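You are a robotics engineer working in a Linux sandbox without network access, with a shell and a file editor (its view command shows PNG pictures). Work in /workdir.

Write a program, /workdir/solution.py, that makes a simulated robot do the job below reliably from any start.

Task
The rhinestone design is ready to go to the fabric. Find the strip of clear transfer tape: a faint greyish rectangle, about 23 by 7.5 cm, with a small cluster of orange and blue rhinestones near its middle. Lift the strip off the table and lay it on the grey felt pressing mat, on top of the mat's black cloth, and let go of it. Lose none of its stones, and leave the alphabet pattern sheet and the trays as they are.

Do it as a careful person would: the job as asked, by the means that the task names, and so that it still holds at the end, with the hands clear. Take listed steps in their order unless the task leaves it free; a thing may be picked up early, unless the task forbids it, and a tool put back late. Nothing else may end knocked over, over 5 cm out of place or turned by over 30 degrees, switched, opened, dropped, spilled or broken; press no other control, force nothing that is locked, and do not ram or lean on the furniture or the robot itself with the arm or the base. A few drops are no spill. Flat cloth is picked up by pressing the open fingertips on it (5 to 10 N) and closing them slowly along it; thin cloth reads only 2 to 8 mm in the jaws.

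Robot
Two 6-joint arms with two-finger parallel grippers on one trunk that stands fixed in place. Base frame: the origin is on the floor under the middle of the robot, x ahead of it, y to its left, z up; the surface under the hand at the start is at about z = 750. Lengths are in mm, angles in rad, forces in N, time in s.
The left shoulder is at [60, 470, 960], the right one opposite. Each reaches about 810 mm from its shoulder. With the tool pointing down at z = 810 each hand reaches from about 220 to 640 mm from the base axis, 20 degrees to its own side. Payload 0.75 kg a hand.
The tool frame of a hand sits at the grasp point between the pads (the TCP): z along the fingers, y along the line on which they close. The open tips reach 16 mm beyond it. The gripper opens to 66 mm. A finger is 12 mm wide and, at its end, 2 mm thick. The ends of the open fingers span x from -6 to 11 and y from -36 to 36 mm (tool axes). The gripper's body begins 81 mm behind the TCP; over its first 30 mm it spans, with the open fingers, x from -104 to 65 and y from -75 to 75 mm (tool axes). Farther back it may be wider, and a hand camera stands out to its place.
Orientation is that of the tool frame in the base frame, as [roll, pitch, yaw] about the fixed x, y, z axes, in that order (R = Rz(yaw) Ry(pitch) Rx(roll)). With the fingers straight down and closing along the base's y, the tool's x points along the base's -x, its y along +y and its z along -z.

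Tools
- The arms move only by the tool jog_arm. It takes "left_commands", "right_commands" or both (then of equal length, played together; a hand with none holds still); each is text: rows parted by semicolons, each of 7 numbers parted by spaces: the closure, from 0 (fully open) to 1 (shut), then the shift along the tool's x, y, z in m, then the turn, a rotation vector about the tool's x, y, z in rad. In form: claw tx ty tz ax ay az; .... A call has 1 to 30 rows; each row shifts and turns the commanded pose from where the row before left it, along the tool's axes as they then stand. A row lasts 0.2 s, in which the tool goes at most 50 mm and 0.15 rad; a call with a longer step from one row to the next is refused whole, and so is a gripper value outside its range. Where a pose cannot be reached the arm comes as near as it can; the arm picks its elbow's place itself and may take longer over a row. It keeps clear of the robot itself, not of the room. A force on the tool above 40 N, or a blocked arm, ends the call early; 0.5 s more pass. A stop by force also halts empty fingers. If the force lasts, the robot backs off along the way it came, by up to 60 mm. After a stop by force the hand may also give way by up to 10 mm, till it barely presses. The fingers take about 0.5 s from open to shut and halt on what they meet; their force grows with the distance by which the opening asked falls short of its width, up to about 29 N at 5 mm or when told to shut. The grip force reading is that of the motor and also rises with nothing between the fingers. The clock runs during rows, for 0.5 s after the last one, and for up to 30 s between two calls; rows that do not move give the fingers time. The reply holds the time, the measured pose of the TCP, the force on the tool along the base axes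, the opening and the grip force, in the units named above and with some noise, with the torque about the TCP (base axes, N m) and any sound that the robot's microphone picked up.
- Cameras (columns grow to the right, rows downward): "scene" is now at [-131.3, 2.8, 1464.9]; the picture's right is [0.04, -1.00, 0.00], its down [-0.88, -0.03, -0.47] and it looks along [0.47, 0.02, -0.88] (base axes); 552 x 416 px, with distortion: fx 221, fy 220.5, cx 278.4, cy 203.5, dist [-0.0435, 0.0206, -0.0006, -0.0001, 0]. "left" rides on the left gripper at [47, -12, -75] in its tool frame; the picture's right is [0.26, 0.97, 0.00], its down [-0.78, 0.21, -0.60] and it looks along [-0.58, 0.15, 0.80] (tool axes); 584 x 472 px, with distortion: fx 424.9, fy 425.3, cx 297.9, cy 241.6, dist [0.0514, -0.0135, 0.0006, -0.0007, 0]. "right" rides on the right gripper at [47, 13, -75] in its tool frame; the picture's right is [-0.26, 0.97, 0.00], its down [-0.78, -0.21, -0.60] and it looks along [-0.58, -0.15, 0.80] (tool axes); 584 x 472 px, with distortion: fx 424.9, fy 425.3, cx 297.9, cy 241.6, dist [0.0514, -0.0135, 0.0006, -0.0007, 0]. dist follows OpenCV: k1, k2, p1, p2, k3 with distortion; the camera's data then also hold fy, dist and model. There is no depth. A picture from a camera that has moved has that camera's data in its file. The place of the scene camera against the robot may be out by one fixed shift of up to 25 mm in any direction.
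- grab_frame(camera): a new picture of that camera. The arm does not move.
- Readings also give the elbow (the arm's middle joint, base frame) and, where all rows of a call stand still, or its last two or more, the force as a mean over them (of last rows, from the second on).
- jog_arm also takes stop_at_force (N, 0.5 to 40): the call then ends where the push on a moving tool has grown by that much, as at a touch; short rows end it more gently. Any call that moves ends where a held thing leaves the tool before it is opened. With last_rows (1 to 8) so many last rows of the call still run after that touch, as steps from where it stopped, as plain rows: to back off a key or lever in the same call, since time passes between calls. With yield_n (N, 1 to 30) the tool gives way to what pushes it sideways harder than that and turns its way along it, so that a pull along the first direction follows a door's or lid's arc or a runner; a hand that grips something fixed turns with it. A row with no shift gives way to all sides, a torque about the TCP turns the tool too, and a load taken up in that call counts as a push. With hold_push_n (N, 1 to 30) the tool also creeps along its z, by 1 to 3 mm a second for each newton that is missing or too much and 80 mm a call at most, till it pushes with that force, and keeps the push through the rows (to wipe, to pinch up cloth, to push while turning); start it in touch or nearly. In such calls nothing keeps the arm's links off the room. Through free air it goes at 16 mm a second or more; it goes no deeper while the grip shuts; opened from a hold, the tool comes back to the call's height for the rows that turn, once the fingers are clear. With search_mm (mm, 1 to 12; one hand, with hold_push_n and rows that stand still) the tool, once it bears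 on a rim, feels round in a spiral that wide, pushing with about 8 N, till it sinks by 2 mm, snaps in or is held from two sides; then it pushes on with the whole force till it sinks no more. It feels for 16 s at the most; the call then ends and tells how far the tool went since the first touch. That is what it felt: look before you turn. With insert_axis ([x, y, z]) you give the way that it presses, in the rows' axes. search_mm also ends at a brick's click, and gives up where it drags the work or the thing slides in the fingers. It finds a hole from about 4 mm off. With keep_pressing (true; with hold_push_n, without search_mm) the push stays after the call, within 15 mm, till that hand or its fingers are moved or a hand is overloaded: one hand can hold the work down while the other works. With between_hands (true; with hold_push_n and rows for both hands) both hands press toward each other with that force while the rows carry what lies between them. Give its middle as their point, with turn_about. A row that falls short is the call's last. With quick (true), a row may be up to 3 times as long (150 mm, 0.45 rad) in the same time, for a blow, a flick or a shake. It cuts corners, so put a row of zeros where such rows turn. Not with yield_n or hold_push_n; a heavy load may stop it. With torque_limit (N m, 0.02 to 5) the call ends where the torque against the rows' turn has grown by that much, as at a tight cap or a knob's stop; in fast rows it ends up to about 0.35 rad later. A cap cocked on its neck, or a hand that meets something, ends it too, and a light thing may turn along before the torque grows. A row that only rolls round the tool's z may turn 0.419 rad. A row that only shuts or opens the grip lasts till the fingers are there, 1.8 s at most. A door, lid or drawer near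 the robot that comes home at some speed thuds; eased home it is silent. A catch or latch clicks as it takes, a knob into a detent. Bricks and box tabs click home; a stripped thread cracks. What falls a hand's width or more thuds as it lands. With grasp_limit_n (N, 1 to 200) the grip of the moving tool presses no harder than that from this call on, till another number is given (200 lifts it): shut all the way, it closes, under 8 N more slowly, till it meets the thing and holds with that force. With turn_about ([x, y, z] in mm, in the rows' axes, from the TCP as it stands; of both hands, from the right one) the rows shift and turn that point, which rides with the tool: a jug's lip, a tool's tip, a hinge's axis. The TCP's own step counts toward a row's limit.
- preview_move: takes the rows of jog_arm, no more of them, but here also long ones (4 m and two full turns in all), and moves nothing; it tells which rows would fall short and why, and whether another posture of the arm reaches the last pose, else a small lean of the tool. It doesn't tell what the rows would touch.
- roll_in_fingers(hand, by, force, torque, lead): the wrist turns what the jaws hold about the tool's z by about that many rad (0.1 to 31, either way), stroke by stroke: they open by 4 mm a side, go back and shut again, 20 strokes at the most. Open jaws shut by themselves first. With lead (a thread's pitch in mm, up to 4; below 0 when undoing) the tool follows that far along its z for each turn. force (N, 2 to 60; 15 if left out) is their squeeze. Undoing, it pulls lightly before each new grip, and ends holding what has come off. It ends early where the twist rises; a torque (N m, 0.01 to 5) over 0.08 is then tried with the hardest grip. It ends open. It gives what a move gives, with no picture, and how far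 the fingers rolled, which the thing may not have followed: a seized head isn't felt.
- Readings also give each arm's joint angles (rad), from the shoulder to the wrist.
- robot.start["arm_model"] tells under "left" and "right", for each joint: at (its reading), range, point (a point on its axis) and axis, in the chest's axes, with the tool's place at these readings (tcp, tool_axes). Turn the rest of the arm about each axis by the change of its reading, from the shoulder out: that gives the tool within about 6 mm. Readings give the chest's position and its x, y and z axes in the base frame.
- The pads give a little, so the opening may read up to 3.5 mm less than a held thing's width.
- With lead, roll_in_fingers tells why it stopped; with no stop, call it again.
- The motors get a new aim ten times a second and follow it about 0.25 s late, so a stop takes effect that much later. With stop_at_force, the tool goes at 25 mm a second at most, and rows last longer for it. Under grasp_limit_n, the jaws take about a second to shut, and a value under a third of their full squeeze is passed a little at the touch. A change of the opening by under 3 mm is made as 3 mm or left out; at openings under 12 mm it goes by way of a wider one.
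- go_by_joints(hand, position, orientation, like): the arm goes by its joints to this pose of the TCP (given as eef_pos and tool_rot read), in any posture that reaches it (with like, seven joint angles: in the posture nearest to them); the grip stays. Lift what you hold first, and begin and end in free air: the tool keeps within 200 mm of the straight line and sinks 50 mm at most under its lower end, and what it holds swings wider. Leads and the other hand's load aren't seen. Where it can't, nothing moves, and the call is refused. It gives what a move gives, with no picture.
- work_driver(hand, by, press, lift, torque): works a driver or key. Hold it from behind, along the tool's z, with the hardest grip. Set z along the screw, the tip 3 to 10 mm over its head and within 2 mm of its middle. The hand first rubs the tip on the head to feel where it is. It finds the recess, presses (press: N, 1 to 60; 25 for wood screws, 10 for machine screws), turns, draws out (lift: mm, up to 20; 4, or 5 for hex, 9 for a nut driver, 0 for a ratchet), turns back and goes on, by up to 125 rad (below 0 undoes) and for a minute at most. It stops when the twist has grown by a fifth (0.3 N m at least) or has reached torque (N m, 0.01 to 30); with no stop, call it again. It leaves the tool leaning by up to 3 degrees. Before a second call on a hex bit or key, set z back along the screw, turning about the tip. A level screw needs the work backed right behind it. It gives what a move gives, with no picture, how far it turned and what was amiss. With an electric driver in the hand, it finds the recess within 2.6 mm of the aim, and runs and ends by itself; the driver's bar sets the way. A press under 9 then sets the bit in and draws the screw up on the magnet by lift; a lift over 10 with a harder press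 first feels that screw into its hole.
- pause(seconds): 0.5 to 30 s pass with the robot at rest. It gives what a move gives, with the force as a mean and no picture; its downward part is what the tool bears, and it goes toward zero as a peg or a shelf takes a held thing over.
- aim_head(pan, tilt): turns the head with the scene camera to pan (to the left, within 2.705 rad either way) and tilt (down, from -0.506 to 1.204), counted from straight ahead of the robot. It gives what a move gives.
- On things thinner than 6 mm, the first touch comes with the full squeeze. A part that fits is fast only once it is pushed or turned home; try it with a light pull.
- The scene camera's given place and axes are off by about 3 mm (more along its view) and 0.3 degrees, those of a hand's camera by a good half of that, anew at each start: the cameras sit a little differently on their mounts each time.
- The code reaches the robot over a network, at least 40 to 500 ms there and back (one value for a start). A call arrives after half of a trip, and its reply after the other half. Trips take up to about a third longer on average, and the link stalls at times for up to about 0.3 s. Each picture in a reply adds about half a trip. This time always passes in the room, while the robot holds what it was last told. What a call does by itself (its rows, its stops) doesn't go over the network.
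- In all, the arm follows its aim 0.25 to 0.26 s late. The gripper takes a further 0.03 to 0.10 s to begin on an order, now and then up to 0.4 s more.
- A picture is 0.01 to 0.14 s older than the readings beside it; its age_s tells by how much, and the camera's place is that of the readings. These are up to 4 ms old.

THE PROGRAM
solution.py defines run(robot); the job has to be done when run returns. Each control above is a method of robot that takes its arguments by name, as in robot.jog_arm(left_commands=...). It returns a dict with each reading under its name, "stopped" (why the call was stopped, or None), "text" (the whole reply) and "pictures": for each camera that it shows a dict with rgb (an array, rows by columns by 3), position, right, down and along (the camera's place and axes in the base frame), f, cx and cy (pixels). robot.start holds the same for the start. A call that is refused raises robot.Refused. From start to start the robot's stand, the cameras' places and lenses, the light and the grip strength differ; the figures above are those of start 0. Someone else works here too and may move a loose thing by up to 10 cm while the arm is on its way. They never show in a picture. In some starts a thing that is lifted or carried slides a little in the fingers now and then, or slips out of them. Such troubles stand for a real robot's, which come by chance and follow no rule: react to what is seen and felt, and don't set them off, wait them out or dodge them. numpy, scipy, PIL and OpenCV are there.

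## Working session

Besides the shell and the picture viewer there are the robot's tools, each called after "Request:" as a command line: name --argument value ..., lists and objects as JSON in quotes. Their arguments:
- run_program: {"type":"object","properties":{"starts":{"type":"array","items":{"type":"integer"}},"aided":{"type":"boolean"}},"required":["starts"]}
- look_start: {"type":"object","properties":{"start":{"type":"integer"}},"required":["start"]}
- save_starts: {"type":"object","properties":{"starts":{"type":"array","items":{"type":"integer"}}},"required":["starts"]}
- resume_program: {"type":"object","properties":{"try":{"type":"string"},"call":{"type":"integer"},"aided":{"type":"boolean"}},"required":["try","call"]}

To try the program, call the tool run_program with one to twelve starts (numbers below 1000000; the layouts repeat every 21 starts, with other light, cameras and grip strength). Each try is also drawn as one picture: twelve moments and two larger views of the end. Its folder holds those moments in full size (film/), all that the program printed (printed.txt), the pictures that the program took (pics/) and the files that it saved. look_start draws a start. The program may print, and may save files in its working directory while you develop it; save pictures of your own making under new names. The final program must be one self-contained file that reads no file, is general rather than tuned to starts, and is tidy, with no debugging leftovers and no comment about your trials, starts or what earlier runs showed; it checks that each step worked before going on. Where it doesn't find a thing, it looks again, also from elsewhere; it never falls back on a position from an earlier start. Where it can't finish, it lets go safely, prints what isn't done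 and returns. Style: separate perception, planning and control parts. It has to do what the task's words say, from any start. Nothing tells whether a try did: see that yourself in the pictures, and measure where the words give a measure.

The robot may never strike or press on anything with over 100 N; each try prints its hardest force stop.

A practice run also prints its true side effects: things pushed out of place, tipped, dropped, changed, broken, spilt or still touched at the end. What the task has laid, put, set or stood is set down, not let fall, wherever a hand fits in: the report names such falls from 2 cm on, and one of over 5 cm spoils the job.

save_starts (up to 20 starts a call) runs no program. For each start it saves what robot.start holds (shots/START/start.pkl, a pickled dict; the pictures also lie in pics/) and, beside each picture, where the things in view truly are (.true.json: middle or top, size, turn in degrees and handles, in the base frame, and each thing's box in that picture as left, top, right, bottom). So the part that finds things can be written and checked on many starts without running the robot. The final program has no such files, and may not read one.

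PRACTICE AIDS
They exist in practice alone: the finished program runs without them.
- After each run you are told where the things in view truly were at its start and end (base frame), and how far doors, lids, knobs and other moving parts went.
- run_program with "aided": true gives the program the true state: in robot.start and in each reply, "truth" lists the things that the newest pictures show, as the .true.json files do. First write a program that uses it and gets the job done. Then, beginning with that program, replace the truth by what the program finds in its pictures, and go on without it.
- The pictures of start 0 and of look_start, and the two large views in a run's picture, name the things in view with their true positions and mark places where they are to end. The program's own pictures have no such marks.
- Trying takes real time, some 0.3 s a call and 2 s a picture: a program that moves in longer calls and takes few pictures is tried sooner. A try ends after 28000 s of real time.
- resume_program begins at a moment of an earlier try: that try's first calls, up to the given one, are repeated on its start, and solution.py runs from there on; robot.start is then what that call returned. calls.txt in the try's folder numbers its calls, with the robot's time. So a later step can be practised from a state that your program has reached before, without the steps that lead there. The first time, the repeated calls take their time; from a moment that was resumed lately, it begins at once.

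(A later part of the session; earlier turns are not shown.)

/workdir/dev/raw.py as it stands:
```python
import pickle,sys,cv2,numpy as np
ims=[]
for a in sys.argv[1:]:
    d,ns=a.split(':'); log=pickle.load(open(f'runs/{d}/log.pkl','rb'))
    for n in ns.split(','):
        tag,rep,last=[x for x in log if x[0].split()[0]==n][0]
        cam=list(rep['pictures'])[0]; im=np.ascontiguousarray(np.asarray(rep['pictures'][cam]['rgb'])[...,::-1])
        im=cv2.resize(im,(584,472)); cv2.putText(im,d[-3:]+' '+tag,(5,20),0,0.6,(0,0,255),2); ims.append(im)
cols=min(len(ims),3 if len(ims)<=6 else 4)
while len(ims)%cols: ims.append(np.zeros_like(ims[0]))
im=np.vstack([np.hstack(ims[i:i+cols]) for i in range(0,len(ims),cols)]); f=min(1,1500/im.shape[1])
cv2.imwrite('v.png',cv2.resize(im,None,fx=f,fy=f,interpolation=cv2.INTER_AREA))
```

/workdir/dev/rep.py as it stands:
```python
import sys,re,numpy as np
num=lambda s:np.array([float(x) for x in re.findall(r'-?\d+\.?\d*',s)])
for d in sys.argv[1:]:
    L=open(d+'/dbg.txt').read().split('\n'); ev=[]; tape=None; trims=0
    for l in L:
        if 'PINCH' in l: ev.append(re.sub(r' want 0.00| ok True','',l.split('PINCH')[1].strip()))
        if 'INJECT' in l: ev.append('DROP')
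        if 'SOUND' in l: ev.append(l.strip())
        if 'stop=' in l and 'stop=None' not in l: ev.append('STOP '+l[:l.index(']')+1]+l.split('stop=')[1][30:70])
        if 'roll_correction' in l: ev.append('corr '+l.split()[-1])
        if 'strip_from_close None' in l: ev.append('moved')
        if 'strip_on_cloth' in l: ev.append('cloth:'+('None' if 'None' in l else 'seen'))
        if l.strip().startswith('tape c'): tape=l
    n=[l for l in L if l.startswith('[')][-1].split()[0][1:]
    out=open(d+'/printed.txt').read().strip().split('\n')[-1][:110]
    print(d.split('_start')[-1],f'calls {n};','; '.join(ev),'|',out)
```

Request:
run_program --starts '[2000,2001,2002,2003,2004,2005,2006,2007,2008,2009,2010,2011]' --aided true

```text
start 2000: the program ran to its end; ended at 64 s after 36 calls; force stops 0; side effects: none; picture: runs/023_start2000/film.png
truly, at the start (base frame, mm): transfer tape middle [445.0, -38.0, 750.0], its own corners [[547.0, -96.0, 750.0], [392.0, 68.0, 750.0], [342.0, 21.0, 750.0], [497.0, -143.0, 750.0]], 100% lying open; pressing mat top [336.0, 230.0, 762.0], turned -135.0 degrees; black patch middle [334.0, 228.0, 762.0], its own corners [[350.0, 379.0, 762.0], [189.0, 187.0, 762.0], [319.0, 78.0, 762.0], [480.0, 270.0, 762.0]], 100% lying open; pressing mat middle [336.0, 230.0, 756.0], turned -135.0 degrees; tray of orange stones middle [537.0, 481.0, 755.0], turned 135.0 degrees; tray of green stones middle [643.0, 375.0, 755.0], turned 135.0 degrees; pattern sheet middle [601.0, 64.0, 750.0], its own corners [[779.0, 25.0, 750.0], [578.0, 244.0, 750.0], [423.0, 102.0, 750.0], [624.0, -117.0, 750.0]], 100% lying open
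truly, at the end (base frame, mm): transfer tape middle [324.0, 235.0, 766.0], its own corners [[266.0, 133.0, 763.0], [423.0, 293.0, 763.0], [385.0, 329.0, 765.0], [219.0, 183.0, 763.0]], 97% lying open; pressing mat top [336.0, 230.0, 762.0], turned -135.0 degrees; tray of orange stones middle [537.0, 481.0, 755.0], turned 135.0 degrees; black patch middle [334.0, 228.0, 762.0], its own corners [[350.0, 379.0, 762.0], [189.0, 187.0, 762.0], [319.0, 78.0, 762.0], [480.0, 270.0, 762.0]], 100% lying open; pressing mat middle [336.0, 230.0, 756.0], turned -135.0 degrees; tray of green stones middle [643.0, 375.0, 755.0], turned 135.0 degrees; roll of transfer tape middle [615.0, -354.0, 784.0], turned 135.0 degrees; pot lid middle [658.0, -420.0, 772.0], turned 135.0 degrees; red stone pot middle [658.0, -420.0, 761.0], turned 135.0 degrees; tray of purple stones middle [749.0, 269.0, 755.0], turned 135.0 degrees
truly, parts that move: tweezer leg turns from 0 (shut) to 4 (open) degrees: -0 at the start, -0 to -0 on the way, -0 at the end
The strip lies on the black cloth.

start 2001: the program ran to its end; ended at 81 s after 47 calls; force stops 0; side effects: none; picture: runs/023_start2001/film.png
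truly, at the start (base frame, mm): transfer tape middle [515.0, -38.0, 750.0], its own corners [[617.0, -96.0, 750.0], [463.0, 68.0, 750.0], [413.0, 21.0, 750.0], [568.0, -143.0, 750.0]], 100% lying open; pressing mat top [407.0, 230.0, 762.0], turned -135.0 degrees; black patch middle [405.0, 228.0, 762.0], its own corners [[420.0, 379.0, 762.0], [260.0, 187.0, 762.0], [390.0, 78.0, 762.0], [551.0, 270.0, 762.0]], 100% lying open; pressing mat middle [407.0, 230.0, 756.0], turned -135.0 degrees; tray of orange stones middle [608.0, 481.0, 755.0], turned 135.0 degrees; tray of green stones middle [714.0, 375.0, 755.0], turned 135.0 degrees; pattern sheet middle [672.0, 64.0, 750.0], its own corners [[849.0, 25.0, 750.0], [649.0, 244.0, 750.0], [494.0, 102.0, 750.0], [694.0, -117.0, 750.0]], 100% lying open
truly, at the end (base frame, mm): transfer tape middle [393.0, 231.0, 766.0], its own corners [[332.0, 130.0, 763.0], [493.0, 287.0, 763.0], [460.0, 324.0, 767.0], [286.0, 181.0, 763.0]], 97% lying open; pressing mat top [407.0, 230.0, 762.0], turned -135.0 degrees; tray of orange stones middle [608.0, 481.0, 755.0], turned 135.0 degrees; black patch middle [405.0, 228.0, 762.0], its own corners [[420.0, 379.0, 762.0], [260.0, 187.0, 762.0], [390.0, 78.0, 762.0], [551.0, 270.0, 762.0]], 100% lying open; pressing mat middle [407.0, 230.0, 756.0], turned -135.0 degrees; tray of green stones middle [714.0, 375.0, 755.0], turned 135.0 degrees; roll of transfer tape middle [686.0, -354.0, 784.0], turned 135.0 degrees; tray of purple stones middle [820.0, 269.0, 755.0], turned 135.0 degrees
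truly, parts that move: tweezer leg turns from 0 (shut) to 4 (open) degrees: -0 at the start, -0 to -0 on the way, -0 at the end
The strip lies on the black cloth.

start 2002: the program ran to its end; ended at 67 s after 37 calls; force stops 0; side effects: none; picture: runs/023_start2002/film.png
truly, at the start (base frame, mm): transfer tape middle [480.0, -73.0, 750.0], its own corners [[582.0, -132.0, 750.0], [427.0, 33.0, 750.0], [378.0, -14.0, 750.0], [532.0, -179.0, 750.0]], 100% lying open; pressing mat top [371.0, 194.0, 762.0], turned -135.0 degrees; black patch middle [370.0, 193.0, 762.0], its own corners [[385.0, 343.0, 762.0], [224.0, 152.0, 762.0], [355.0, 43.0, 762.0], [515.0, 234.0, 762.0]], 100% lying open; pressing mat middle [371.0, 194.0, 756.0], turned -135.0 degrees; tray of orange stones middle [572.0, 446.0, 755.0], turned 135.0 degrees; tray of green stones middle [678.0, 340.0, 755.0], turned 135.0 degrees; pattern sheet middle [636.0, 28.0, 750.0], its own corners [[814.0, -11.0, 750.0], [614.0, 209.0, 750.0], [459.0, 67.0, 750.0], [659.0, -152.0, 750.0]], 100% lying open
truly, at the end (base frame, mm): transfer tape middle [355.0, 201.0, 767.0], its own corners [[294.0, 102.0, 763.0], [450.0, 252.0, 763.0], [421.0, 289.0, 763.0], [249.0, 154.0, 763.0]], 94% lying open; pressing mat top [371.0, 194.0, 762.0], turned -135.0 degrees; tray of orange stones middle [572.0, 446.0, 755.0], turned 135.0 degrees; black patch middle [370.0, 193.0, 762.0], its own corners [[385.0, 343.0, 762.0], [224.0, 152.0, 762.0], [355.0, 43.0, 762.0], [515.0, 234.0, 762.0]], 100% lying open; pressing mat middle [371.0, 194.0, 756.0], turned -135.0 degrees; tray of green stones middle [678.0, 340.0, 755.0], turned 135.0 degrees; roll of transfer tape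 middle [651.0, -389.0, 784.0], turned 135.0 degrees; tray of purple stones middle [784.0, 234.0, 755.0], turned 135.0 degrees
truly, parts that move: tweezer leg turns from 0 (shut) to 4 (open) degrees: -0 at the start, -0 to -0 on the way, -0 at the end
The strip lies on the black cloth.

start 2003: the program ran to its end; ended at 111 s after 68 calls; force stops 0; side effects: none; picture: runs/023_start2003/film.png
truly, at the start (base frame, mm): transfer tape middle [445.0, -38.0, 750.0], its own corners [[547.0, -96.0, 750.0], [392.0, 68.0, 750.0], [342.0, 21.0, 750.0], [497.0, -143.0, 750.0]], 100% lying open; pressing mat top [336.0, 230.0, 762.0], turned -135.0 degrees; black patch middle [334.0, 228.0, 762.0], its own corners [[350.0, 379.0, 762.0], [189.0, 187.0, 762.0], [319.0, 78.0, 762.0], [480.0, 270.0, 762.0]], 100% lying open; pressing mat middle [336.0, 230.0, 756.0], turned -135.0 degrees; tray of orange stones middle [537.0, 481.0, 755.0], turned 135.0 degrees; pattern sheet middle [601.0, 64.0, 750.0], its own corners [[779.0, 25.0, 750.0], [578.0, 244.0, 750.0], [423.0, 102.0, 750.0], [624.0, -117.0, 750.0]], 100% lying open; tray of green stones middle [643.0, 375.0, 755.0], turned 135.0 degrees; roll of transfer tape middle [615.0, -354.0, 784.0], turned 135.0 degrees
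truly, at the end (base frame, mm): transfer tape middle [316.0, 240.0, 767.0], its own corners [[245.0, 147.0, 763.0], [421.0, 286.0, 763.0], [389.0, 322.0, 765.0], [206.0, 203.0, 763.0]], 95% lying open; pressing mat top [336.0, 230.0, 762.0], turned -135.0 degrees; tray of orange stones middle [537.0, 481.0, 755.0], turned 135.0 degrees; black patch middle [334.0, 228.0, 762.0], its own corners [[350.0, 379.0, 762.0], [189.0, 187.0, 762.0], [319.0, 78.0, 762.0], [480.0, 270.0, 762.0]], 100% lying open; pressing mat middle [336.0, 230.0, 756.0], turned -135.0 degrees; tray of green stones middle [643.0, 375.0, 755.0], turned 135.0 degrees; roll of transfer tape middle [615.0, -354.0, 784.0], turned 135.0 degrees; pot lid middle [658.0, -420.0, 772.0], turned 135.0 degrees; red stone pot middle [658.0, -420.0, 761.0], turned 135.0 degrees; tray of purple stones middle [749.0, 269.0, 755.0], turned 135.0 degrees
truly, parts that move: tweezer leg turns from 0 (shut) to 4 (open) degrees: -0 at the start, -0 to -0 on the way, -0 at the end
The strip lies on the black cloth.

start 2004: the program ran to its end; ended at 101 s after 66 calls; force stops 0; side effects: none; picture: runs/023_start2004/film.png
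truly, at the start (base frame, mm): transfer tape middle [515.0, -38.0, 750.0], its own corners [[617.0, -96.0, 750.0], [463.0, 68.0, 750.0], [413.0, 21.0, 750.0], [568.0, -143.0, 750.0]], 100% lying open; pressing mat top [407.0, 230.0, 762.0], turned -135.0 degrees; black patch middle [405.0, 228.0, 762.0], its own corners [[420.0, 379.0, 762.0], [260.0, 187.0, 762.0], [390.0, 78.0, 762.0], [551.0, 270.0, 762.0]], 100% lying open; pressing mat middle [407.0, 230.0, 756.0], turned -135.0 degrees; tray of orange stones middle [608.0, 481.0, 755.0], turned 135.0 degrees; tray of green stones middle [714.0, 375.0, 755.0], turned 135.0 degrees; pattern sheet middle [672.0, 64.0, 750.0], its own corners [[849.0, 25.0, 750.0], [649.0, 244.0, 750.0], [494.0, 102.0, 750.0], [694.0, -117.0, 750.0]], 100% lying open; roll of transfer tape middle [686.0, -354.0, 784.0], turned 135.0 degrees; tray of purple stones middle [820.0, 269.0, 755.0], turned 135.0 degrees; tray of blue stones middle [820.0, 156.0, 755.0], turned 135.0 degrees
truly, at the end (base frame, mm): transfer tape middle [399.0, 230.0, 767.0], its own corners [[346.0, 126.0, 763.0], [486.0, 294.0, 764.0], [463.0, 323.0, 763.0], [297.0, 174.0, 763.0]], 94% lying open; pressing mat top [407.0, 230.0, 762.0], turned -135.0 degrees; tray of orange stones middle [608.0, 481.0, 755.0], turned 135.0 degrees; black patch middle [405.0, 228.0, 762.0], its own corners [[420.0, 379.0, 762.0], [260.0, 187.0, 762.0], [390.0, 78.0, 762.0], [551.0, 270.0, 762.0]], 100% lying open; pressing mat middle [407.0, 230.0, 756.0], turned -135.0 degrees; tray of green stones middle [714.0, 375.0, 755.0], turned 135.0 degrees; roll of transfer tape middle [686.0, -354.0, 784.0], turned 135.0 degrees; tray of purple stones middle [820.0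, 269.0, 755.0], turned 135.0 degrees
truly, parts that move: tweezer leg turns from 0 (shut) to 4 (open) degrees: -0 at the start, -0 to -0 on the way, -0 at the end
The strip lies on the black cloth.

start 2005: the program ran to its end; ended at 109 s after 59 calls; force stops 0; side effects: none; picture: runs/023_start2005/film.png
truly, at the start (base frame, mm): transfer tape middle [480.0, -73.0, 750.0], its own corners [[582.0, -132.0, 750.0], [427.0, 33.0, 750.0], [378.0, -14.0, 750.0], [532.0, -179.0, 750.0]], 100% lying open; pressing mat top [371.0, 194.0, 762.0], turned -135.0 degrees; black patch middle [370.0, 193.0, 762.0], its own corners [[385.0, 343.0, 762.0], [224.0, 152.0, 762.0], [355.0, 43.0, 762.0], [515.0, 234.0, 762.0]], 100% lying open; pressing mat middle [371.0, 194.0, 756.0], turned -135.0 degrees; tray of orange stones middle [572.0, 446.0, 755.0], turned 135.0 degrees; tray of green stones middle [678.0, 340.0, 755.0], turned 135.0 degrees; pattern sheet middle [636.0, 28.0, 750.0], its own corners [[814.0, -11.0, 750.0], [614.0, 209.0, 750.0], [459.0, 67.0, 750.0], [659.0, -152.0, 750.0]], 100% lying open; tray of purple stones middle [784.0, 234.0, 755.0], turned 135.0 degrees; tray of blue stones middle [784.0, 121.0, 755.0], turned 135.0 degrees
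truly, at the end (base frame, mm): transfer tape middle [359.0, 203.0, 767.0], its own corners [[293.0, 107.0, 763.0], [459.0, 257.0, 763.0], [431.0, 286.0, 765.0], [250.0, 161.0, 763.0]], 95% lying open; pressing mat top [371.0, 194.0, 762.0], turned -135.0 degrees; tray of orange stones middle [572.0, 446.0, 755.0], turned 135.0 degrees; black patch middle [370.0, 193.0, 762.0], its own corners [[385.0, 343.0, 762.0], [224.0, 152.0, 762.0], [355.0, 43.0, 762.0], [515.0, 234.0, 762.0]], 100% lying open; pressing mat middle [371.0, 194.0, 756.0], turned -135.0 degrees; tray of green stones middle [678.0, 340.0, 755.0], turned 135.0 degrees; roll of transfer tape middle [651.0, -389.0, 784.0], turned 135.0 degrees; tray of purple stones middle [784.0, 234.0, 755.0], turned 135.0 degrees
truly, parts that move: tweezer leg turns from 0 (shut) to 4 (open) degrees: -0 at the start, -0 to -0 on the way, -0 at the end
The strip lies on the black cloth.

start 2006: the program ran to its end; ended at 90 s after 57 calls; force stops 0; side effects: none; picture: runs/023_start2006/film.png
truly, at the start (base frame, mm): transfer tape middle [445.0, -38.0, 750.0], its own corners [[547.0, -96.0, 750.0], [392.0, 68.0, 750.0], [342.0, 21.0, 750.0], [497.0, -143.0, 750.0]], 100% lying open; pressing mat top [336.0, 230.0, 762.0], turned -135.0 degrees; black patch middle [334.0, 228.0, 762.0], its own corners [[350.0, 379.0, 762.0], [189.0, 187.0, 762.0], [319.0, 78.0, 762.0], [480.0, 270.0, 762.0]], 100% lying open; pressing mat middle [336.0, 230.0, 756.0], turned -135.0 degrees; pattern sheet middle [601.0, 64.0, 750.0], its own corners [[779.0, 25.0, 750.0], [578.0, 244.0, 750.0], [423.0, 102.0, 750.0], [624.0, -117.0, 750.0]], 100% lying open; tray of orange stones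 middle [537.0, 481.0, 755.0], turned 135.0 degrees; tray of green stones middle [643.0, 375.0, 755.0], turned 135.0 degrees; roll of transfer tape middle [615.0, -354.0, 784.0], turned 135.0 degrees
truly, at the end (base frame, mm): transfer tape middle [311.0, 238.0, 767.0], its own corners [[242.0, 144.0, 763.0], [413.0, 289.0, 764.0], [383.0, 321.0, 766.0], [201.0, 199.0, 763.0]], 95% lying open; pressing mat top [336.0, 230.0, 762.0], turned -135.0 degrees; tray of orange stones middle [537.0, 481.0, 755.0], turned 135.0 degrees; black patch middle [334.0, 228.0, 762.0], its own corners [[350.0, 379.0, 762.0], [189.0, 187.0, 762.0], [319.0, 78.0, 762.0], [480.0, 270.0, 762.0]], 100% lying open; pressing mat middle [336.0, 230.0, 756.0], turned -135.0 degrees; tray of green stones middle [643.0, 375.0, 755.0], turned 135.0 degrees; roll of transfer tape middle [615.0, -354.0, 784.0], turned 135.0 degrees; pot lid middle [658.0, -420.0, 772.0], turned 135.0 degrees; red stone pot middle [658.0, -420.0, 761.0], turned 135.0 degrees; tray of purple stones middle [749.0, 269.0, 755.0], turned 135.0 degrees
truly, parts that move: tweezer leg turns from 0 (shut) to 4 (open) degrees: -0 at the start, -0 to -0 on the way, -0 at the end
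The strip lies on the black cloth.

start 2007: the program ran to its end; ended at 111 s after 64 calls; force stops 0; side effects: none; picture: runs/023_start2007/film.png
truly, at the start (base frame, mm): transfer tape middle [515.0, -38.0, 750.0], its own corners [[617.0, -96.0, 750.0], [463.0, 68.0, 750.0], [413.0, 21.0, 750.0], [568.0, -143.0, 750.0]], 100% lying open; pressing mat top [407.0, 230.0, 762.0], turned -135.0 degrees; black patch middle [405.0, 228.0, 762.0], its own corners [[420.0, 379.0, 762.0], [260.0, 187.0, 762.0], [390.0, 78.0, 762.0], [551.0, 270.0, 762.0]], 100% lying open; pressing mat middle [407.0, 230.0, 756.0], turned -135.0 degrees; tray of orange stones middle [608.0, 481.0, 755.0], turned 135.0 degrees; tray of green stones middle [714.0, 375.0, 755.0], turned 135.0 degrees; pattern sheet middle [672.0, 64.0, 750.0], its own corners [[849.0, 25.0, 750.0], [649.0, 244.0, 750.0], [494.0, 102.0, 750.0], [694.0, -117.0, 750.0]], 100% lying open; tray of purple stones middle [820.0, 269.0, 755.0], turned 135.0 degrees
truly, at the end (base frame, mm): transfer tape middle [408.0, 220.0, 767.0], its own corners [[373.0, 109.0, 763.0], [484.0, 292.0, 764.0], [451.0, 319.0, 770.0], [317.0, 148.0, 763.0]], 92% lying open; pressing mat top [407.0, 230.0, 762.0], turned -135.0 degrees; tray of orange stones middle [608.0, 481.0, 755.0], turned 135.0 degrees; black patch middle [405.0, 228.0, 762.0], its own corners [[420.0, 379.0, 762.0], [260.0, 187.0, 762.0], [390.0, 78.0, 762.0], [551.0, 270.0, 762.0]], 100% lying open; pressing mat middle [407.0, 230.0, 756.0], turned -135.0 degrees; tray of green stones middle [714.0, 375.0, 755.0], turned 135.0 degrees; roll of transfer tape middle [686.0, -354.0, 784.0], turned 135.0 degrees; tray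 of purple stones middle [820.0, 269.0, 755.0], turned 135.0 degrees
truly, parts that move: tweezer leg turns from 0 (shut) to 4 (open) degrees: -0 at the start, -0 to -0 on the way, -0 at the end
The strip lies on the black cloth.

start 2008: the program ran to its end; ended at 94 s after 58 calls; force stops 0; side effects: none; picture: runs/023_start2008/film.png
truly, at the start (base frame, mm): transfer tape middle [480.0, -73.0, 750.0], its own corners [[582.0, -132.0, 750.0], [427.0, 33.0, 750.0], [378.0, -14.0, 750.0], [532.0, -179.0, 750.0]], 100% lying open; pressing mat top [371.0, 194.0, 762.0], turned -135.0 degrees; black patch middle [370.0, 193.0, 762.0], its own corners [[385.0, 343.0, 762.0], [224.0, 152.0, 762.0], [355.0, 43.0, 762.0], [515.0, 234.0, 762.0]], 100% lying open; pressing mat middle [371.0, 194.0, 756.0], turned -135.0 degrees; pattern sheet middle [636.0, 28.0, 750.0], its own corners [[814.0, -11.0, 750.0], [614.0, 209.0, 750.0], [459.0, 67.0, 750.0], [659.0, -152.0, 750.0]], 100% lying open; tray of orange stones middle [572.0, 446.0, 755.0], turned 135.0 degrees; tray of green stones middle [678.0, 340.0, 755.0], turned 135.0 degrees
truly, at the end (base frame, mm): transfer tape middle [359.0, 199.0, 766.0], its own corners [[296.0, 99.0, 763.0], [460.0, 254.0, 763.0], [422.0, 290.0, 765.0], [252.0, 151.0, 763.0]], 97% lying open; pressing mat top [371.0, 199.0, 762.0], turned -135.0 degrees; tray of orange stones middle [572.0, 446.0, 755.0], turned 135.0 degrees; black patch middle [370.0, 197.0, 762.0], its own corners [[386.0, 347.0, 762.0], [224.0, 157.0, 762.0], [354.0, 47.0, 762.0], [516.0, 237.0, 762.0]], 100% lying open; pressing mat middle [371.0, 199.0, 756.0], turned -135.0 degrees; tray of green stones middle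 [678.0, 340.0, 755.0], turned 135.0 degrees; roll of transfer tape middle [651.0, -389.0, 784.0], turned 135.0 degrees; tray of purple stones middle [784.0, 234.0, 755.0], turned 135.0 degrees
truly, parts that move: tweezer leg turns from 0 (shut) to 4 (open) degrees: -0 at the start, -0 to -0 on the way, -0 at the end
The strip lies on the black cloth.

start 2009: the program ran to its end; ended at 112 s after 65 calls; force stops 0; side effects: none; picture: runs/023_start2009/film.png
truly, at the start (base frame, mm): transfer tape middle [445.0, -38.0, 750.0], its own corners [[547.0, -96.0, 750.0], [392.0, 68.0, 750.0], [342.0, 21.0, 750.0], [497.0, -143.0, 750.0]], 100% lying open; pressing mat top [336.0, 230.0, 762.0], turned -135.0 degrees; black patch middle [334.0, 228.0, 762.0], its own corners [[350.0, 379.0, 762.0], [189.0, 187.0, 762.0], [319.0, 78.0, 762.0], [480.0, 270.0, 762.0]], 100% lying open; pressing mat middle [336.0, 230.0, 756.0], turned -135.0 degrees; pattern sheet middle [601.0, 64.0, 750.0], its own corners [[779.0, 25.0, 750.0], [578.0, 244.0, 750.0], [423.0, 102.0, 750.0], [624.0, -117.0, 750.0]], 100% lying open; tray of orange stones middle [537.0, 481.0, 755.0], turned 135.0 degrees; roll of transfer tape middle [615.0, -354.0, 784.0], turned 135.0 degrees; tray of green stones middle [643.0, 375.0, 755.0], turned 135.0 degrees; pink sorting tray middle [702.0, -282.0, 755.0], turned -130.0 degrees; tweezer leg middle [778.0, -74.0, 754.0], turned to -0.0 degrees (shut 0.0, open 4.0); tweezers middle [786.0, -72.0, 754.0], turned 135.0 degrees; stone brush middle [808.0, -140.0, 755.0], turned -133.0 degrees; pot lid middle [706.0, -373.0, 772.0], turned 135.0 degrees; pot lid middle [658.0, -420.0, 772.0], turned 135.0 degrees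; tray of purple stones middle [749.0, 269.0, 755.0], turned 135.0 degrees
truly, at the end (base frame, mm): transfer tape middle [313.0, 79.0, 764.0], its own corners [[198.0, 90.0, 751.0], [414.0, 121.0, 795.0], [426.0, 77.0, 778.0], [211.0, 23.0, 750.0]], 95% lying open; pressing mat top [336.0, 230.0, 762.0], turned -135.0 degrees; tray of orange stones middle [537.0, 481.0, 755.0], turned 135.0 degrees; black patch middle [334.0, 228.0, 762.0], its own corners [[350.0, 379.0, 762.0], [189.0, 187.0, 762.0], [319.0, 78.0, 762.0], [480.0, 270.0, 762.0]], 100% lying open; pressing mat middle [336.0, 230.0, 756.0], turned -135.0 degrees
truly, parts that move: tweezer leg turns from 0 (shut) to 4 (open) degrees: -0 at the start, -0 to -0 on the way, -0 at the end
Not done: the strip of tape is not laid on the black cloth (it was not found on the table).

start 2010: the program ran to its end; ended at 112 s after 65 calls; force stops 0; side effects: none; picture: runs/023_start2010/film.png
truly, at the start (base frame, mm): transfer tape middle [515.0, -38.0, 750.0], its own corners [[617.0, -96.0, 750.0], [463.0, 68.0, 750.0], [413.0, 21.0, 750.0], [568.0, -143.0, 750.0]], 100% lying open; pressing mat top [407.0, 230.0, 762.0], turned -135.0 degrees; black patch middle [405.0, 228.0, 762.0], its own corners [[420.0, 379.0, 762.0], [260.0, 187.0, 762.0], [390.0, 78.0, 762.0], [551.0, 270.0, 762.0]], 100% lying open; pressing mat middle [407.0, 230.0, 756.0], turned -135.0 degrees; tray of orange stones middle [608.0, 481.0, 755.0], turned 135.0 degrees; tray of green stones middle [714.0, 375.0, 755.0], turned 135.0 degrees; pattern sheet middle [672.0, 64.0, 750.0], its own corners [[849.0, 25.0, 750.0], [649.0, 244.0, 750.0], [494.0, 102.0, 750.0], [694.0, -117.0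, 750.0]], 100% lying open
truly, at the end (base frame, mm): transfer tape middle [335.0, 130.0, 764.0], its own corners [[283.0, 26.0, 750.0], [426.0, 196.0, 767.0], [396.0, 225.0, 768.0], [234.0, 73.0, 750.0]], 94% lying open; pressing mat top [407.0, 230.0, 762.0], turned -135.0 degrees; tray of orange stones middle [608.0, 481.0, 755.0], turned 135.0 degrees; black patch middle [405.0, 228.0, 762.0], its own corners [[420.0, 379.0, 762.0], [260.0, 187.0, 762.0], [390.0, 78.0, 762.0], [551.0, 270.0, 762.0]], 100% lying open
truly, parts that move: tweezer leg turns from 0 (shut) to 4 (open) degrees: -0 at the start, -0 to -0 on the way, -0 at the end
Not done: the strip of tape is not laid on the black cloth (it was not found on the table).

start 2011: the program ran to its end; ended at 95 s after 56 calls; force stops 0; side effects: none; picture: runs/023_start2011/film.png
truly, at the start (base frame, mm): transfer tape middle [480.0, -73.0, 750.0], its own corners [[582.0, -132.0, 750.0], [427.0, 33.0, 750.0], [378.0, -14.0, 750.0], [532.0, -179.0, 750.0]], 100% lying open; pressing mat top [371.0, 194.0, 762.0], turned -135.0 degrees; black patch middle [370.0, 193.0, 762.0], its own corners [[385.0, 343.0, 762.0], [224.0, 152.0, 762.0], [355.0, 43.0, 762.0], [515.0, 234.0, 762.0]], 100% lying open; pressing mat middle [371.0, 194.0, 756.0], turned -135.0 degrees; tray of orange stones middle [572.0, 446.0, 755.0], turned 135.0 degrees; pattern sheet middle [636.0, 28.0, 750.0], its own corners [[814.0, -11.0, 750.0], [614.0, 209.0, 750.0], [459.0, 67.0, 750.0], [659.0, -152.0, 750.0]], 100% lying open; tray of green stones middle [678.0, 340.0, 755.0], turned 135.0 degrees; roll of transfer tape middle [651.0, -389.0, 784.0], turned 135.0 degrees; pink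 sorting tray middle [738.0, -317.0, 755.0], turned -130.0 degrees
truly, at the end (base frame, mm): transfer tape middle [376.0, 194.0, 768.0], its own corners [[323.0, 91.0, 763.0], [462.0, 254.0, 763.0], [440.0, 282.0, 769.0], [274.0, 139.0, 763.0]], 93% lying open; pressing mat top [371.0, 194.0, 762.0], turned -135.0 degrees; tray of orange stones middle [572.0, 446.0, 755.0], turned 135.0 degrees; black patch middle [372.0, 193.0, 762.0], its own corners [[393.0, 341.0, 762.0], [226.0, 154.0, 762.0], [355.0, 43.0, 762.0], [516.0, 234.0, 762.0]], 100% lying open; pressing mat middle [371.0, 194.0, 756.0], turned -135.0 degrees; tray of green stones middle [678.0, 340.0, 755.0], turned 135.0 degrees; roll of transfer tape middle [651.0, -389.0, 784.0], turned 135.0 degrees; tray of purple stones middle [784.0, 234.0, 755.0], turned 135.0 degrees
truly, parts that move: tweezer leg turns from 0 (shut) to 4 (open) degrees: -0 at the start, -0 to -0 on the way, -0 at the end
The strip lies on the black cloth.
```

```bash
cd /workdir && cp dev/main.py dev/main_v4.py && python dev/rep.py runs/023_*; for s in 2009 2010; do echo == $s; awk '/INJECT/{f=1} f' runs/023_start$s/dbg.txt | cut -c1-170 | head -34; done
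```

```text
2000 calls 36; roll -0.21 gap 1.7 gf 7.6; cloth:seen | The strip lies on the black cloth.
2001 calls 47; roll 0.06 gap 1.4 gf 32.9; cloth:seen | The strip lies on the black cloth.
2002 calls 37; roll -0.21 gap 1.7 gf 7.0; cloth:seen | The strip lies on the black cloth.
2003 calls 68; roll 2.07 gap 0.0 gf 25.7 ok False; corr -0.016; roll 1.55 want -0.92 gap 0.0 gf 25.5 ok False; corr -0.016; roll 0.57 want -1.83 gap 1.3 gf 33.2; cloth:seen | The strip lies on the black cloth.
2004 calls 66; roll -2.35 gap 0.0 gf 25.0 ok False; corr 0.016; roll -1.15 want 0.92 gap 0.0 gf 25.8 ok False; corr 0.016; roll -0.31 want 1.83 gap 1.5 gf 32.9; cloth:seen | The strip lies on the black cloth.
2005 calls 59; roll 0.09 gap 1.7 gf 5.7; DROP; cloth:None; roll -0.07 gap 1.7 gf 23.8; cloth:seen | The strip lies on the black cloth.
2006 calls 57; roll -0.08 gap 1.5 gf 24.9; DROP; cloth:None; roll 0.01 gap 1.5 gf 25.7; cloth:seen | The strip lies on the black cloth.
2007 calls 64; roll -0.22 gap 1.8 gf 4.6; DROP; cloth:None; roll 0.03 gap 1.8 gf 11.0; cloth:seen | The strip lies on the black cloth.
2008 calls 58; roll 0.04 gap 1.5 gf 21.0; DROP; cloth:None; roll -0.11 gap 1.9 gf 4.4; cloth:seen | The strip lies on the black cloth.
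2009 calls 65; roll -0.22 gap 1.6 gf 13.2; DROP; SOUND heard thud; cloth:None | Not done: the strip of tape is not laid on the black cloth (it was not found on the table).
2010 calls 65; roll 0.13 gap 1.5 gf 32.9; DROP; cloth:None | Not done: the strip of tape is not laid on the black cloth (it was not found on the table).
2011 calls 56; roll -0.18 gap 1.4 gf 33.1; DROP; cloth:seen; STOP [36 jog_ pinch]the held thing left the tool; the comman; roll 0.23 gap 1.6 gf 33.2; cloth:seen | The strip lies on the black cloth.
== 2009
   INJECT drop at [ 274.4  150.4 1006. ]
[22 jog_ drape] t=41.5 p=[ 274.4  151.2 1005.9] rot=[3.105, 0.199, 0.885] F=[0.9 0.2 0.2] gap=0.0 gf=18.1 stop=None
   SOUND heard thud
      tape c [313.  79. 764.] top 795.0 open 0.95 corners [[198, 90, 751], [414, 121, 795], [426, 77, 778], [211, 23, 750]]
[23 grab cloth_from_head] scene []
   * find_cloth c [346.3 238.6 762. ] yaw 50.2 size 252 170 skew [-0.  0.  0.] sup [1.  1.  0.9 0.8]
[24 jog_ locate_cloth] t=45.0 p=[ 411.   398.  1009.2] rot=[-3.131, -0.009, 0.887] F=[-14.    1.8  -6.3] gap=65.8 gf=0.0 stop=None
      tape c [313.  79. 764.] top 795.0 open 0.95 corners [[198, 90, 751], [414, 121, 795], [426, 77, 778], [211, 23, 750]]
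[25 grab cloth_from_head] scene []
   * find_cloth c [346.4 238.6 762. ] yaw 50.2 size 252 170 skew [-0.  0.  0.] sup [1.  1.  0.9 0.8]
[26 grab locate_cloth] left []
   * find_cloth c [334.7 225.9 762. ] yaw -129.8 size 249 169 skew [-2.1  0.5 -0.6] sup [1. 1. 1. 1.]
   * strip_on_cloth None
[27 jog_ look_for_strip] t=49.5 p=[181.7 309.3 984.3] rot=[3.096, -0.012, 1.892] F=[ 6.3 -7.9  3.5] gap=65.8 gf=0.1 stop=None
      tape c [313.  79. 764.] top 795.0 open 0.95 corners [[198, 90, 751], [414, 121, 795], [426, 77, 778], [211, 23, 750]]
[28 grab recognise] left []
   * strip_on_table None
[29 jog_ look_for_strip] t=52.6 p=[316.5  45.2 938.4] rot=[3.105, 0.003, 2.335] F=[-10.9  18.3  -4. ] gap=65.8 gf=0.0 stop=None
      tape c [313.  79. 764.] top 795.0 open 0.95 corners [[198, 90, 751], [414, 121, 795], [426, 77, 778], [211, 23, 750]]
[30 grab recognise] left []
   * strip_on_table None
[31 jog_ locate_strip] t=57.7 p=[ 326.   594.4 1044.8] rot=[3.123, -0.009, -2.735] F=[-10.3  -5.4  -7.8] gap=65.8 gf=0.0 stop=None
      tape c [313.  79. 764.] top 795.0 open 0.95 corners [[198, 90, 751], [414, 121, 795], [426, 77, 778], [211, 23, 750]]
[32 jog_ look_for_strip] t=60.9 p=[ 326.2  595.8 1045.9] rot=[3.123, -0.007, -2.731] F=[-8.3 -4.7 -6.5] gap=65.8 gf=0.0 stop=None
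      tape c [313.  79. 764.] top 795.0 open 0.95 corners [[198, 90, 751], [414, 121, 795], [426, 77, 778], [211, 23, 750]]
[33 grab recognise] right []
   * strip_on_table None
[34 jog_ look_for_strip] t=63.8 p=[ 326.5  596.1 1046.3] rot=[3.123, -0.007, -2.731] F=[-7.  -4.4 -5. ] gap=65.8 gf=0.0 stop=None
      tape c [313.  79. 764.] top 795.0 open 0.95 corners [[198, 90, 751], [414, 121, 795], [426, 77, 778], [211, 23, 750]]
[35 grab recognise] right []
   * strip_on_table None
[36 jog_ locate_strip] t=66.6 p=[ 326.7  596.3 1046.4] rot=[3.123, -0.007, -2.73] F=[-5.8 -3.1 -3.6] gap=65.8 gf=0.0 stop=None
      tape c [313.  79. 764.] top 795.0 open 0.95 corners [[198, 90, 751], [414, 121, 795], [426, 77, 778], [211, 23, 750]]
[37 jog_ look_for_strip] t=70.8 p=[268.2  22.6 987.7] rot=[3.096, -0.009, 2.12] F=[-9.5 21.4 -7.9] gap=65.8 gf=0.0 stop=None
== 2010
   INJECT drop at [366.7 178.9 947.5]
[24 jog_ drape] t=45.4 p=[366.9 179.6 945.9] rot=[3.093, 0.229, 0.782] F=[-0.2 -0.5  4.7] gap=0.0 gf=26.0 stop=None
      tape c [335. 130. 764.] top 782.0 open 0.94 corners [[283, 26, 750], [426, 196, 767], [396, 225, 768], [234, 73, 750]]
[25 grab cloth_from_head] scene []
   * find_cloth c [409.  232.2 762. ] yaw 50.4 size 254 171 skew [ 0.  -0.1  0. ] sup [1. 1. 1. 1.]
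[26 jog_ locate_cloth] t=48.8 p=[ 484.8  395.9 1000.8] rot=[3.129, 0.0, 0.801] F=[-17.3   3.   -6.1] gap=66.0 gf=0.0 stop=None
      tape c [335. 130. 764.] top 782.0 open 0.94 corners [[283, 26, 750], [426, 196, 767], [396, 225, 768], [234, 73, 750]]
[27 grab cloth_from_head] scene []
   * find_cloth c [407.5 231.3 762. ] yaw 50.2 size 253 171 skew [-0.  0.  0.] sup [1. 1. 1. 1.]
[28 grab locate_cloth] left []
   * find_cloth c [404.3 225.1 762. ] yaw -129.8 size 251 171 skew [ 0.1 -0.2  5. ] sup [1. 1. 1. 1.]
   * strip_on_cloth None
[29 jog_ look_for_strip] t=54.4 p=[210.8 284.6 993.9] rot=[3.134, -0.009, 2.229] F=[  7.9 -10.    1.8] gap=66.0 gf=0.1 stop=None
      tape c [335. 130. 764.] top 782.0 open 0.94 corners [[283, 26, 750], [426, 196, 767], [396, 225, 768], [234, 73, 750]]
[30 grab recognise] left []
   * strip_on_table None
[31 jog_ look_for_strip] t=57.8 p=[391.2  45.5 941.6] rot=[3.138, -0.003, 2.246] F=[-15.2  20.   -5.4] gap=66.0 gf=0.0 stop=None
      tape c [335. 130. 764.] top 782.0 open 0.94 corners [[283, 26, 750], [426, 196, 767], [396, 225, 768], [234, 73, 750]]
[32 grab recognise] left []
   * strip_on_table None
[33 jog_ locate_strip] t=63.1 p=[ 330.   589.2 1044.4] rot=[-3.119, -0.015, -2.834] F=[-10.2  -5.2  -9.1] gap=66.0 gf=0.0 stop=None
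      tape c [335. 130. 764.] top 782.0 open 0.94 corners [[283, 26, 750], [426, 196, 767], [396, 225, 768], [234, 73, 750]]
[34 jog_ look_for_strip] t=66.3 p=[ 330.3  590.8 1044.6] rot=[-3.119, -0.016, -2.831] F=[-7.4 -5.2 -5.5] gap=66.0 gf=0.0 stop=None
      tape c [335. 130. 764.] top 782.0 open 0.94 corners [[283, 26, 750], [426, 196, 767], [396, 225, 768], [234, 73, 750]]
[35 grab recognise] right []
   * strip_on_table None
[36 jog_ look_for_strip] t=69.5 p=[ 330.5  591.1 1045. ] rot=[-3.119, -0.014, -2.831] F=[-6.  -3.4 -3.9] gap=66.0 gf=0.0 stop=None
      tape c [335. 130. 764.] top 782.0 open 0.94 corners [[283, 26, 750], [426, 196, 767], [396, 225, 768], [234, 73, 750]]
[37 grab recognise] right []
   * strip_on_table None
[38 jog_ locate_strip] t=72.6 p=[ 330.8  591.3 1045.4] rot=[-3.119, -0.014, -2.831] F=[-4.6 -4.  -3.1] gap=66.0 gf=0.1 stop=None
      tape c [335. 130. 764.] top 782.0 open 0.94 corners [[283, 26, 750], [426, 196, 767], [396, 225, 768], [234, 73, 750]]
[39 jog_ look_for_strip] t=76.8 p=[265.5  27.  984.5] rot=[3.14, -0.014, 2.016] F=[-8.5 18.7 -5.9] gap=66.0 gf=0.1 stop=None
      tape c [335. 130. 764.] top 782.0 open 0.94 corners [[283, 26, 750], [426, 196, 767], [396, 225, 768], [234, 73, 750]]
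```

```bash
cd /workdir && for s in 2000 2002 2005 2007 2008 2006; do echo == $s; grep -E "jog_ (pinch|transfer|carry)" runs/023_start$s/dbg.txt | sed -E 's/ p=.*gap/ gap/' | head -6; done; grep -B6 -A8 "held thing" runs/023_start2011/dbg.txt | cut -c1-330; python dev/raw.py 023_start2009:26,28,33 023_start2010:28,30,35
```

```text
== 2000
[17 jog_ pinch] t=33.9 gap=1.7 gf=7.7 stop=None
[18 jog_ pinch] t=35.1 gap=1.7 gf=7.6 stop=None
[19 jog_ transfer] t=36.5 gap=1.7 gf=7.5 stop=None
[20 jog_ transfer] t=37.9 gap=1.7 gf=8.0 stop=None
[21 jog_ transfer] t=40.3 gap=1.7 gf=8.3 stop=None
[22 jog_ carry_to_cloth] t=43.7 gap=1.7 gf=7.9 stop=None
== 2002
[18 jog_ pinch] t=40.6 gap=1.7 gf=7.3 stop=None
[19 jog_ pinch] t=41.6 gap=1.7 gf=7.0 stop=None
[20 jog_ transfer] t=42.8 gap=1.7 gf=6.8 stop=None
[21 jog_ transfer] t=43.9 gap=1.7 gf=7.3 stop=None
[22 jog_ transfer] t=46.3 gap=1.7 gf=7.0 stop=None
[23 jog_ carry_to_cloth] t=49.7 gap=1.7 gf=7.1 stop=None
== 2005
[17 jog_ pinch] t=37.2 gap=1.7 gf=6.1 stop=None
[18 jog_ pinch] t=38.5 gap=1.7 gf=5.7 stop=None
[19 jog_ transfer] t=40.1 gap=1.7 gf=5.8 stop=None
[20 jog_ transfer] t=41.4 gap=1.7 gf=5.8 stop=None
[21 jog_ transfer] t=44.1 gap=0.0 gf=16.0 stop=None
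[40 jog_ pinch] t=75.9 gap=1.7 gf=22.8 stop=None
== 2007
[17 jog_ pinch] t=34.1 gap=1.8 gf=4.4 stop=None
[18 jog_ pinch] t=35.4 gap=1.8 gf=4.6 stop=None
[19 jog_ transfer] t=36.9 gap=1.8 gf=4.4 stop=None
[20 jog_ transfer] t=38.2 gap=1.8 gf=4.6 stop=None
[21 jog_ transfer] t=40.7 gap=1.8 gf=4.3 stop=None
[22 jog_ carry_to_cloth] t=43.4 gap=0.0 gf=14.6 stop=None
== 2008
[15 jog_ pinch] t=27.3 gap=1.5 gf=21.1 stop=None
[16 jog_ pinch] t=28.4 gap=1.5 gf=21.0 stop=None
[17 jog_ transfer] t=29.7 gap=1.5 gf=21.7 stop=None
[18 jog_ transfer] t=31.0 gap=1.5 gf=21.0 stop=None
[19 jog_ transfer] t=33.3 gap=1.5 gf=21.6 stop=None
[20 jog_ carry_to_cloth] t=35.4 gap=1.5 gf=21.2 stop=None
== 2006
[17 jog_ pinch] t=29.6 gap=1.5 gf=24.8 stop=None
[18 jog_ pinch] t=30.6 gap=1.5 gf=24.9 stop=None
[19 jog_ transfer] t=32.0 gap=1.5 gf=24.8 stop=None
[20 jog_ transfer] t=33.1 gap=1.5 gf=25.1 stop=None
[21 jog_ transfer] t=34.6 gap=1.5 gf=25.3 stop=None
[22 jog_ transfer] t=37.0 gap=0.0 gf=19.1 stop=None
[33 jog_ set_fingers_on_strip] t=59.8 p=[395.  235.4 803.7] rot=[3.138, 0.147, 0.946] F=[ 3.6 -1.8  6. ] gap=26.2 gf=0.0 stop=None
      tape c [344. 154. 767.] top 783.0 open 0.94 corners [[318, 41, 762], [417, 229, 763], [381, 261, 764], [259, 75, 761]]
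[34 jog_ set_fingers_on_strip] t=61.1 p=[394.3 234.5 789.4] rot=[-3.14, 0.148, 0.953] F=[1.  1.1 5.9] gap=26.2 gf=0.0 stop=None
      tape c [344. 154. 767.] top 783.0 open 0.94 corners [[318, 41, 762], [417, 229, 763], [381, 261, 764], [259, 75, 761]]
[35 jog_ set_fingers_on_strip] t=64.4 p=[396.  233.2 778.2] rot=[3.135, 0.15, 0.951] F=[ 0.2  0.5 10.1] gap=26.2 gf=0.0 stop=None
      tape c [345. 154. 767.] top 783.0 open 0.94 corners [[318, 41, 762], [419, 229, 762], [382, 261, 763], [259, 76, 761]]
[36 jog_ pinch] t=66.1 p=[395.9 233.2 778.1] rot=[3.135, 0.15, 0.951] F=[ 0.5 -0.7  1.1] gap=16.8 gf=2.3 stop=stopped in row 2 (left hand): the held thing left the tool; the commanded pose is now the measured one
      tape c [345. 155. 767.] top 785.0 open 0.92 corners [[319, 42, 762], [415, 231, 763], [387, 259, 763], [260, 76, 762]]
[37 jog_ pinch] t=67.6 p=[395.9 233.2 778.3] rot=[3.137, 0.15, 0.953] F=[ 1.  -0.7  0.5] gap=1.6 gf=33.2 stop=None
      tape c [346. 155. 766.] top 783.0 open 0.87 corners [[317, 43, 762], [412, 235, 763], [396, 251, 771], [259, 78, 762]]
   * PINCH roll 0.23 want 0.00 gap 1.6 gf 33.2 ok True
[38 jog_ transfer] t=69.0 p=[391.1 235.9 816.1] rot=[-3.122, 0.15, 0.951] F=[-3.3  0.3 -9.2] gap=1.6 gf=33.0 stop=None
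      tape c [346. 163. 783.] top 818.0 open 0.81 corners [[326, 55, 763], [403, 238, 792], [390, 255, 796], [266, 86, 762]]
[39 jog_ transfer] t=71.5 p=[ 390.4  236.  1007.9] rot=[-3.122, 0.15, 0.951] F=[-1.4 -1.2 -8.3] gap=1.6 gf=32.7 stop=None
      tape c [351. 184. 953.] top 1011.0 open 0.4 corners [[361, 137, 857], [399, 237, 985], [388, 254, 989], [303, 172, 857]]
```

View /workdir/v.png

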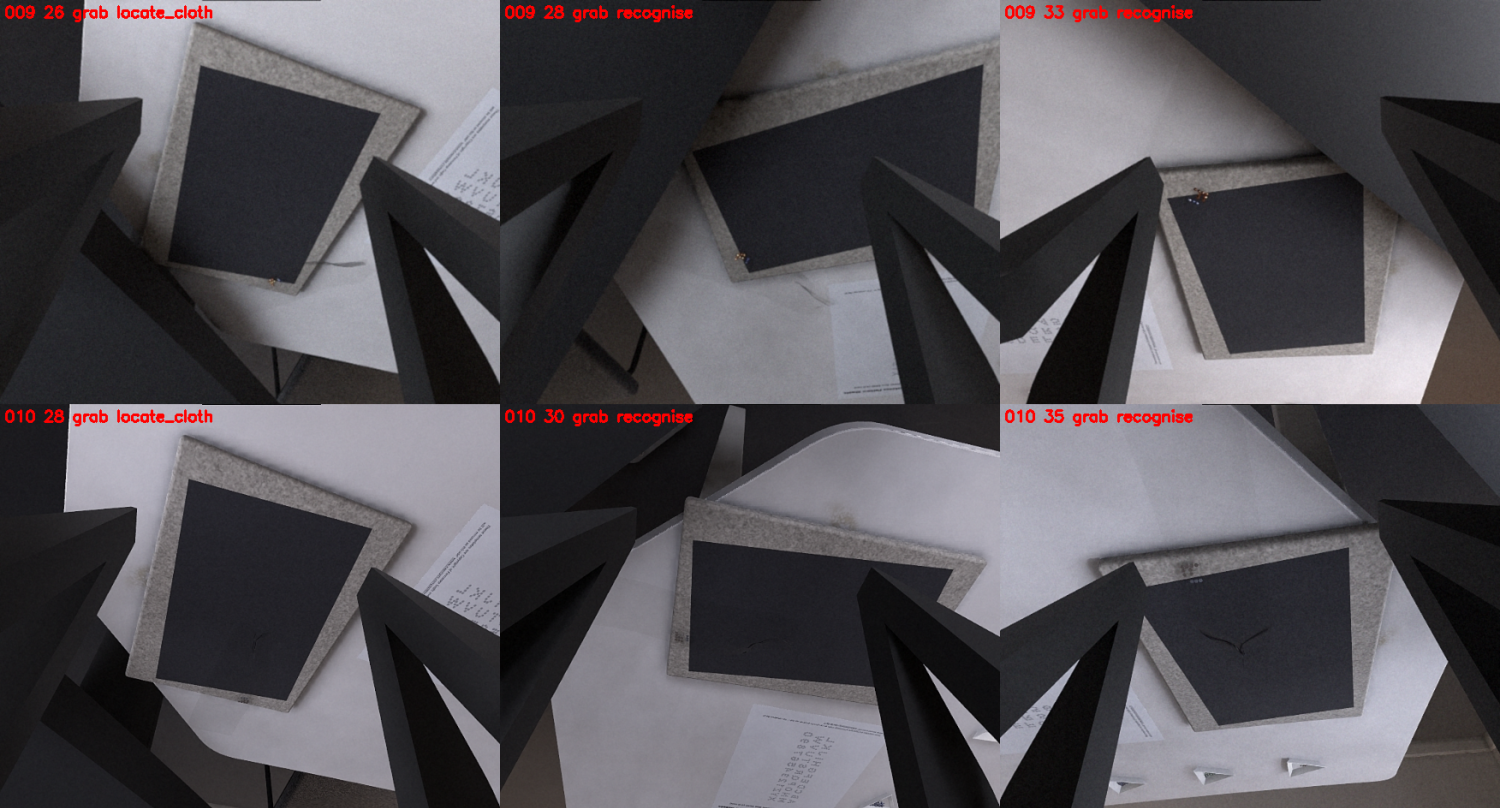

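```bash
cd /workdir && grep -l grasp_limit runs/*/solution.py | cut -d/ -f2 | tr '\n' ' '; echo; for r in 015 016 017; do echo "=== $r"; grep -n -B12 -A6 grasp_limit runs/${r}_start201/solution.py | tail -40 | cut -c1-200; done; grep -v "tape c" runs/017_start201/dbg.txt | cut -c1-200 | tail -40
```

```text
015_start201 019_start16 019_start317 019_start318 019_start319 019_start320 019_start36 023_start2000 023_start2001 023_start2002 023_start2003 023_start2004 023_start2005 023_start2006 023_start2007 023_start2008 023_start2009 023_start2010 023_start2011 
=== 015
1-import numpy as np
2-from scipy.spatial.transform import Rotation
3-def run(robot):
4-    R = Rotation.from_euler("xyz", robot.start["left_tool_rot"]).as_matrix()
5-    def go(tag, cl, **kw):
6-        r = robot.jog_arm(left_commands="; ".join(f"{c:.5f} 0 0 0 0 0 0" for c in cl), **kw)
7-        print(tag, r["time"], r["left_eef_pos"], r["left_wrist_force"], r["left_finger_gap"], r["left_gripper_force"], r["stopped"], [k for k in r if not k.startswith(("left", "right", "chest", "hea
8-        return r
9-    push = dict(hold_push_n=6.0, insert_axis=[float(v) for v in R.T @ [0, 0, -1]])
10-    r = go("close", [*np.linspace(1 - 28 / 66, 0.92, 6)[1:], 1], **push)
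11-    print(r["text"][:300], "...", r["text"][-400:])
12-    go("still", [1])
13:    go("limit200", [1], grasp_limit_n=200)
14:    go("limit25", [1], grasp_limit_n=25)
15:    go("0.995", [0.995, 1], grasp_limit_n=200)
=== 016
=== 017grep: runs/017_start201/dbg.txt: No such file or directory
```

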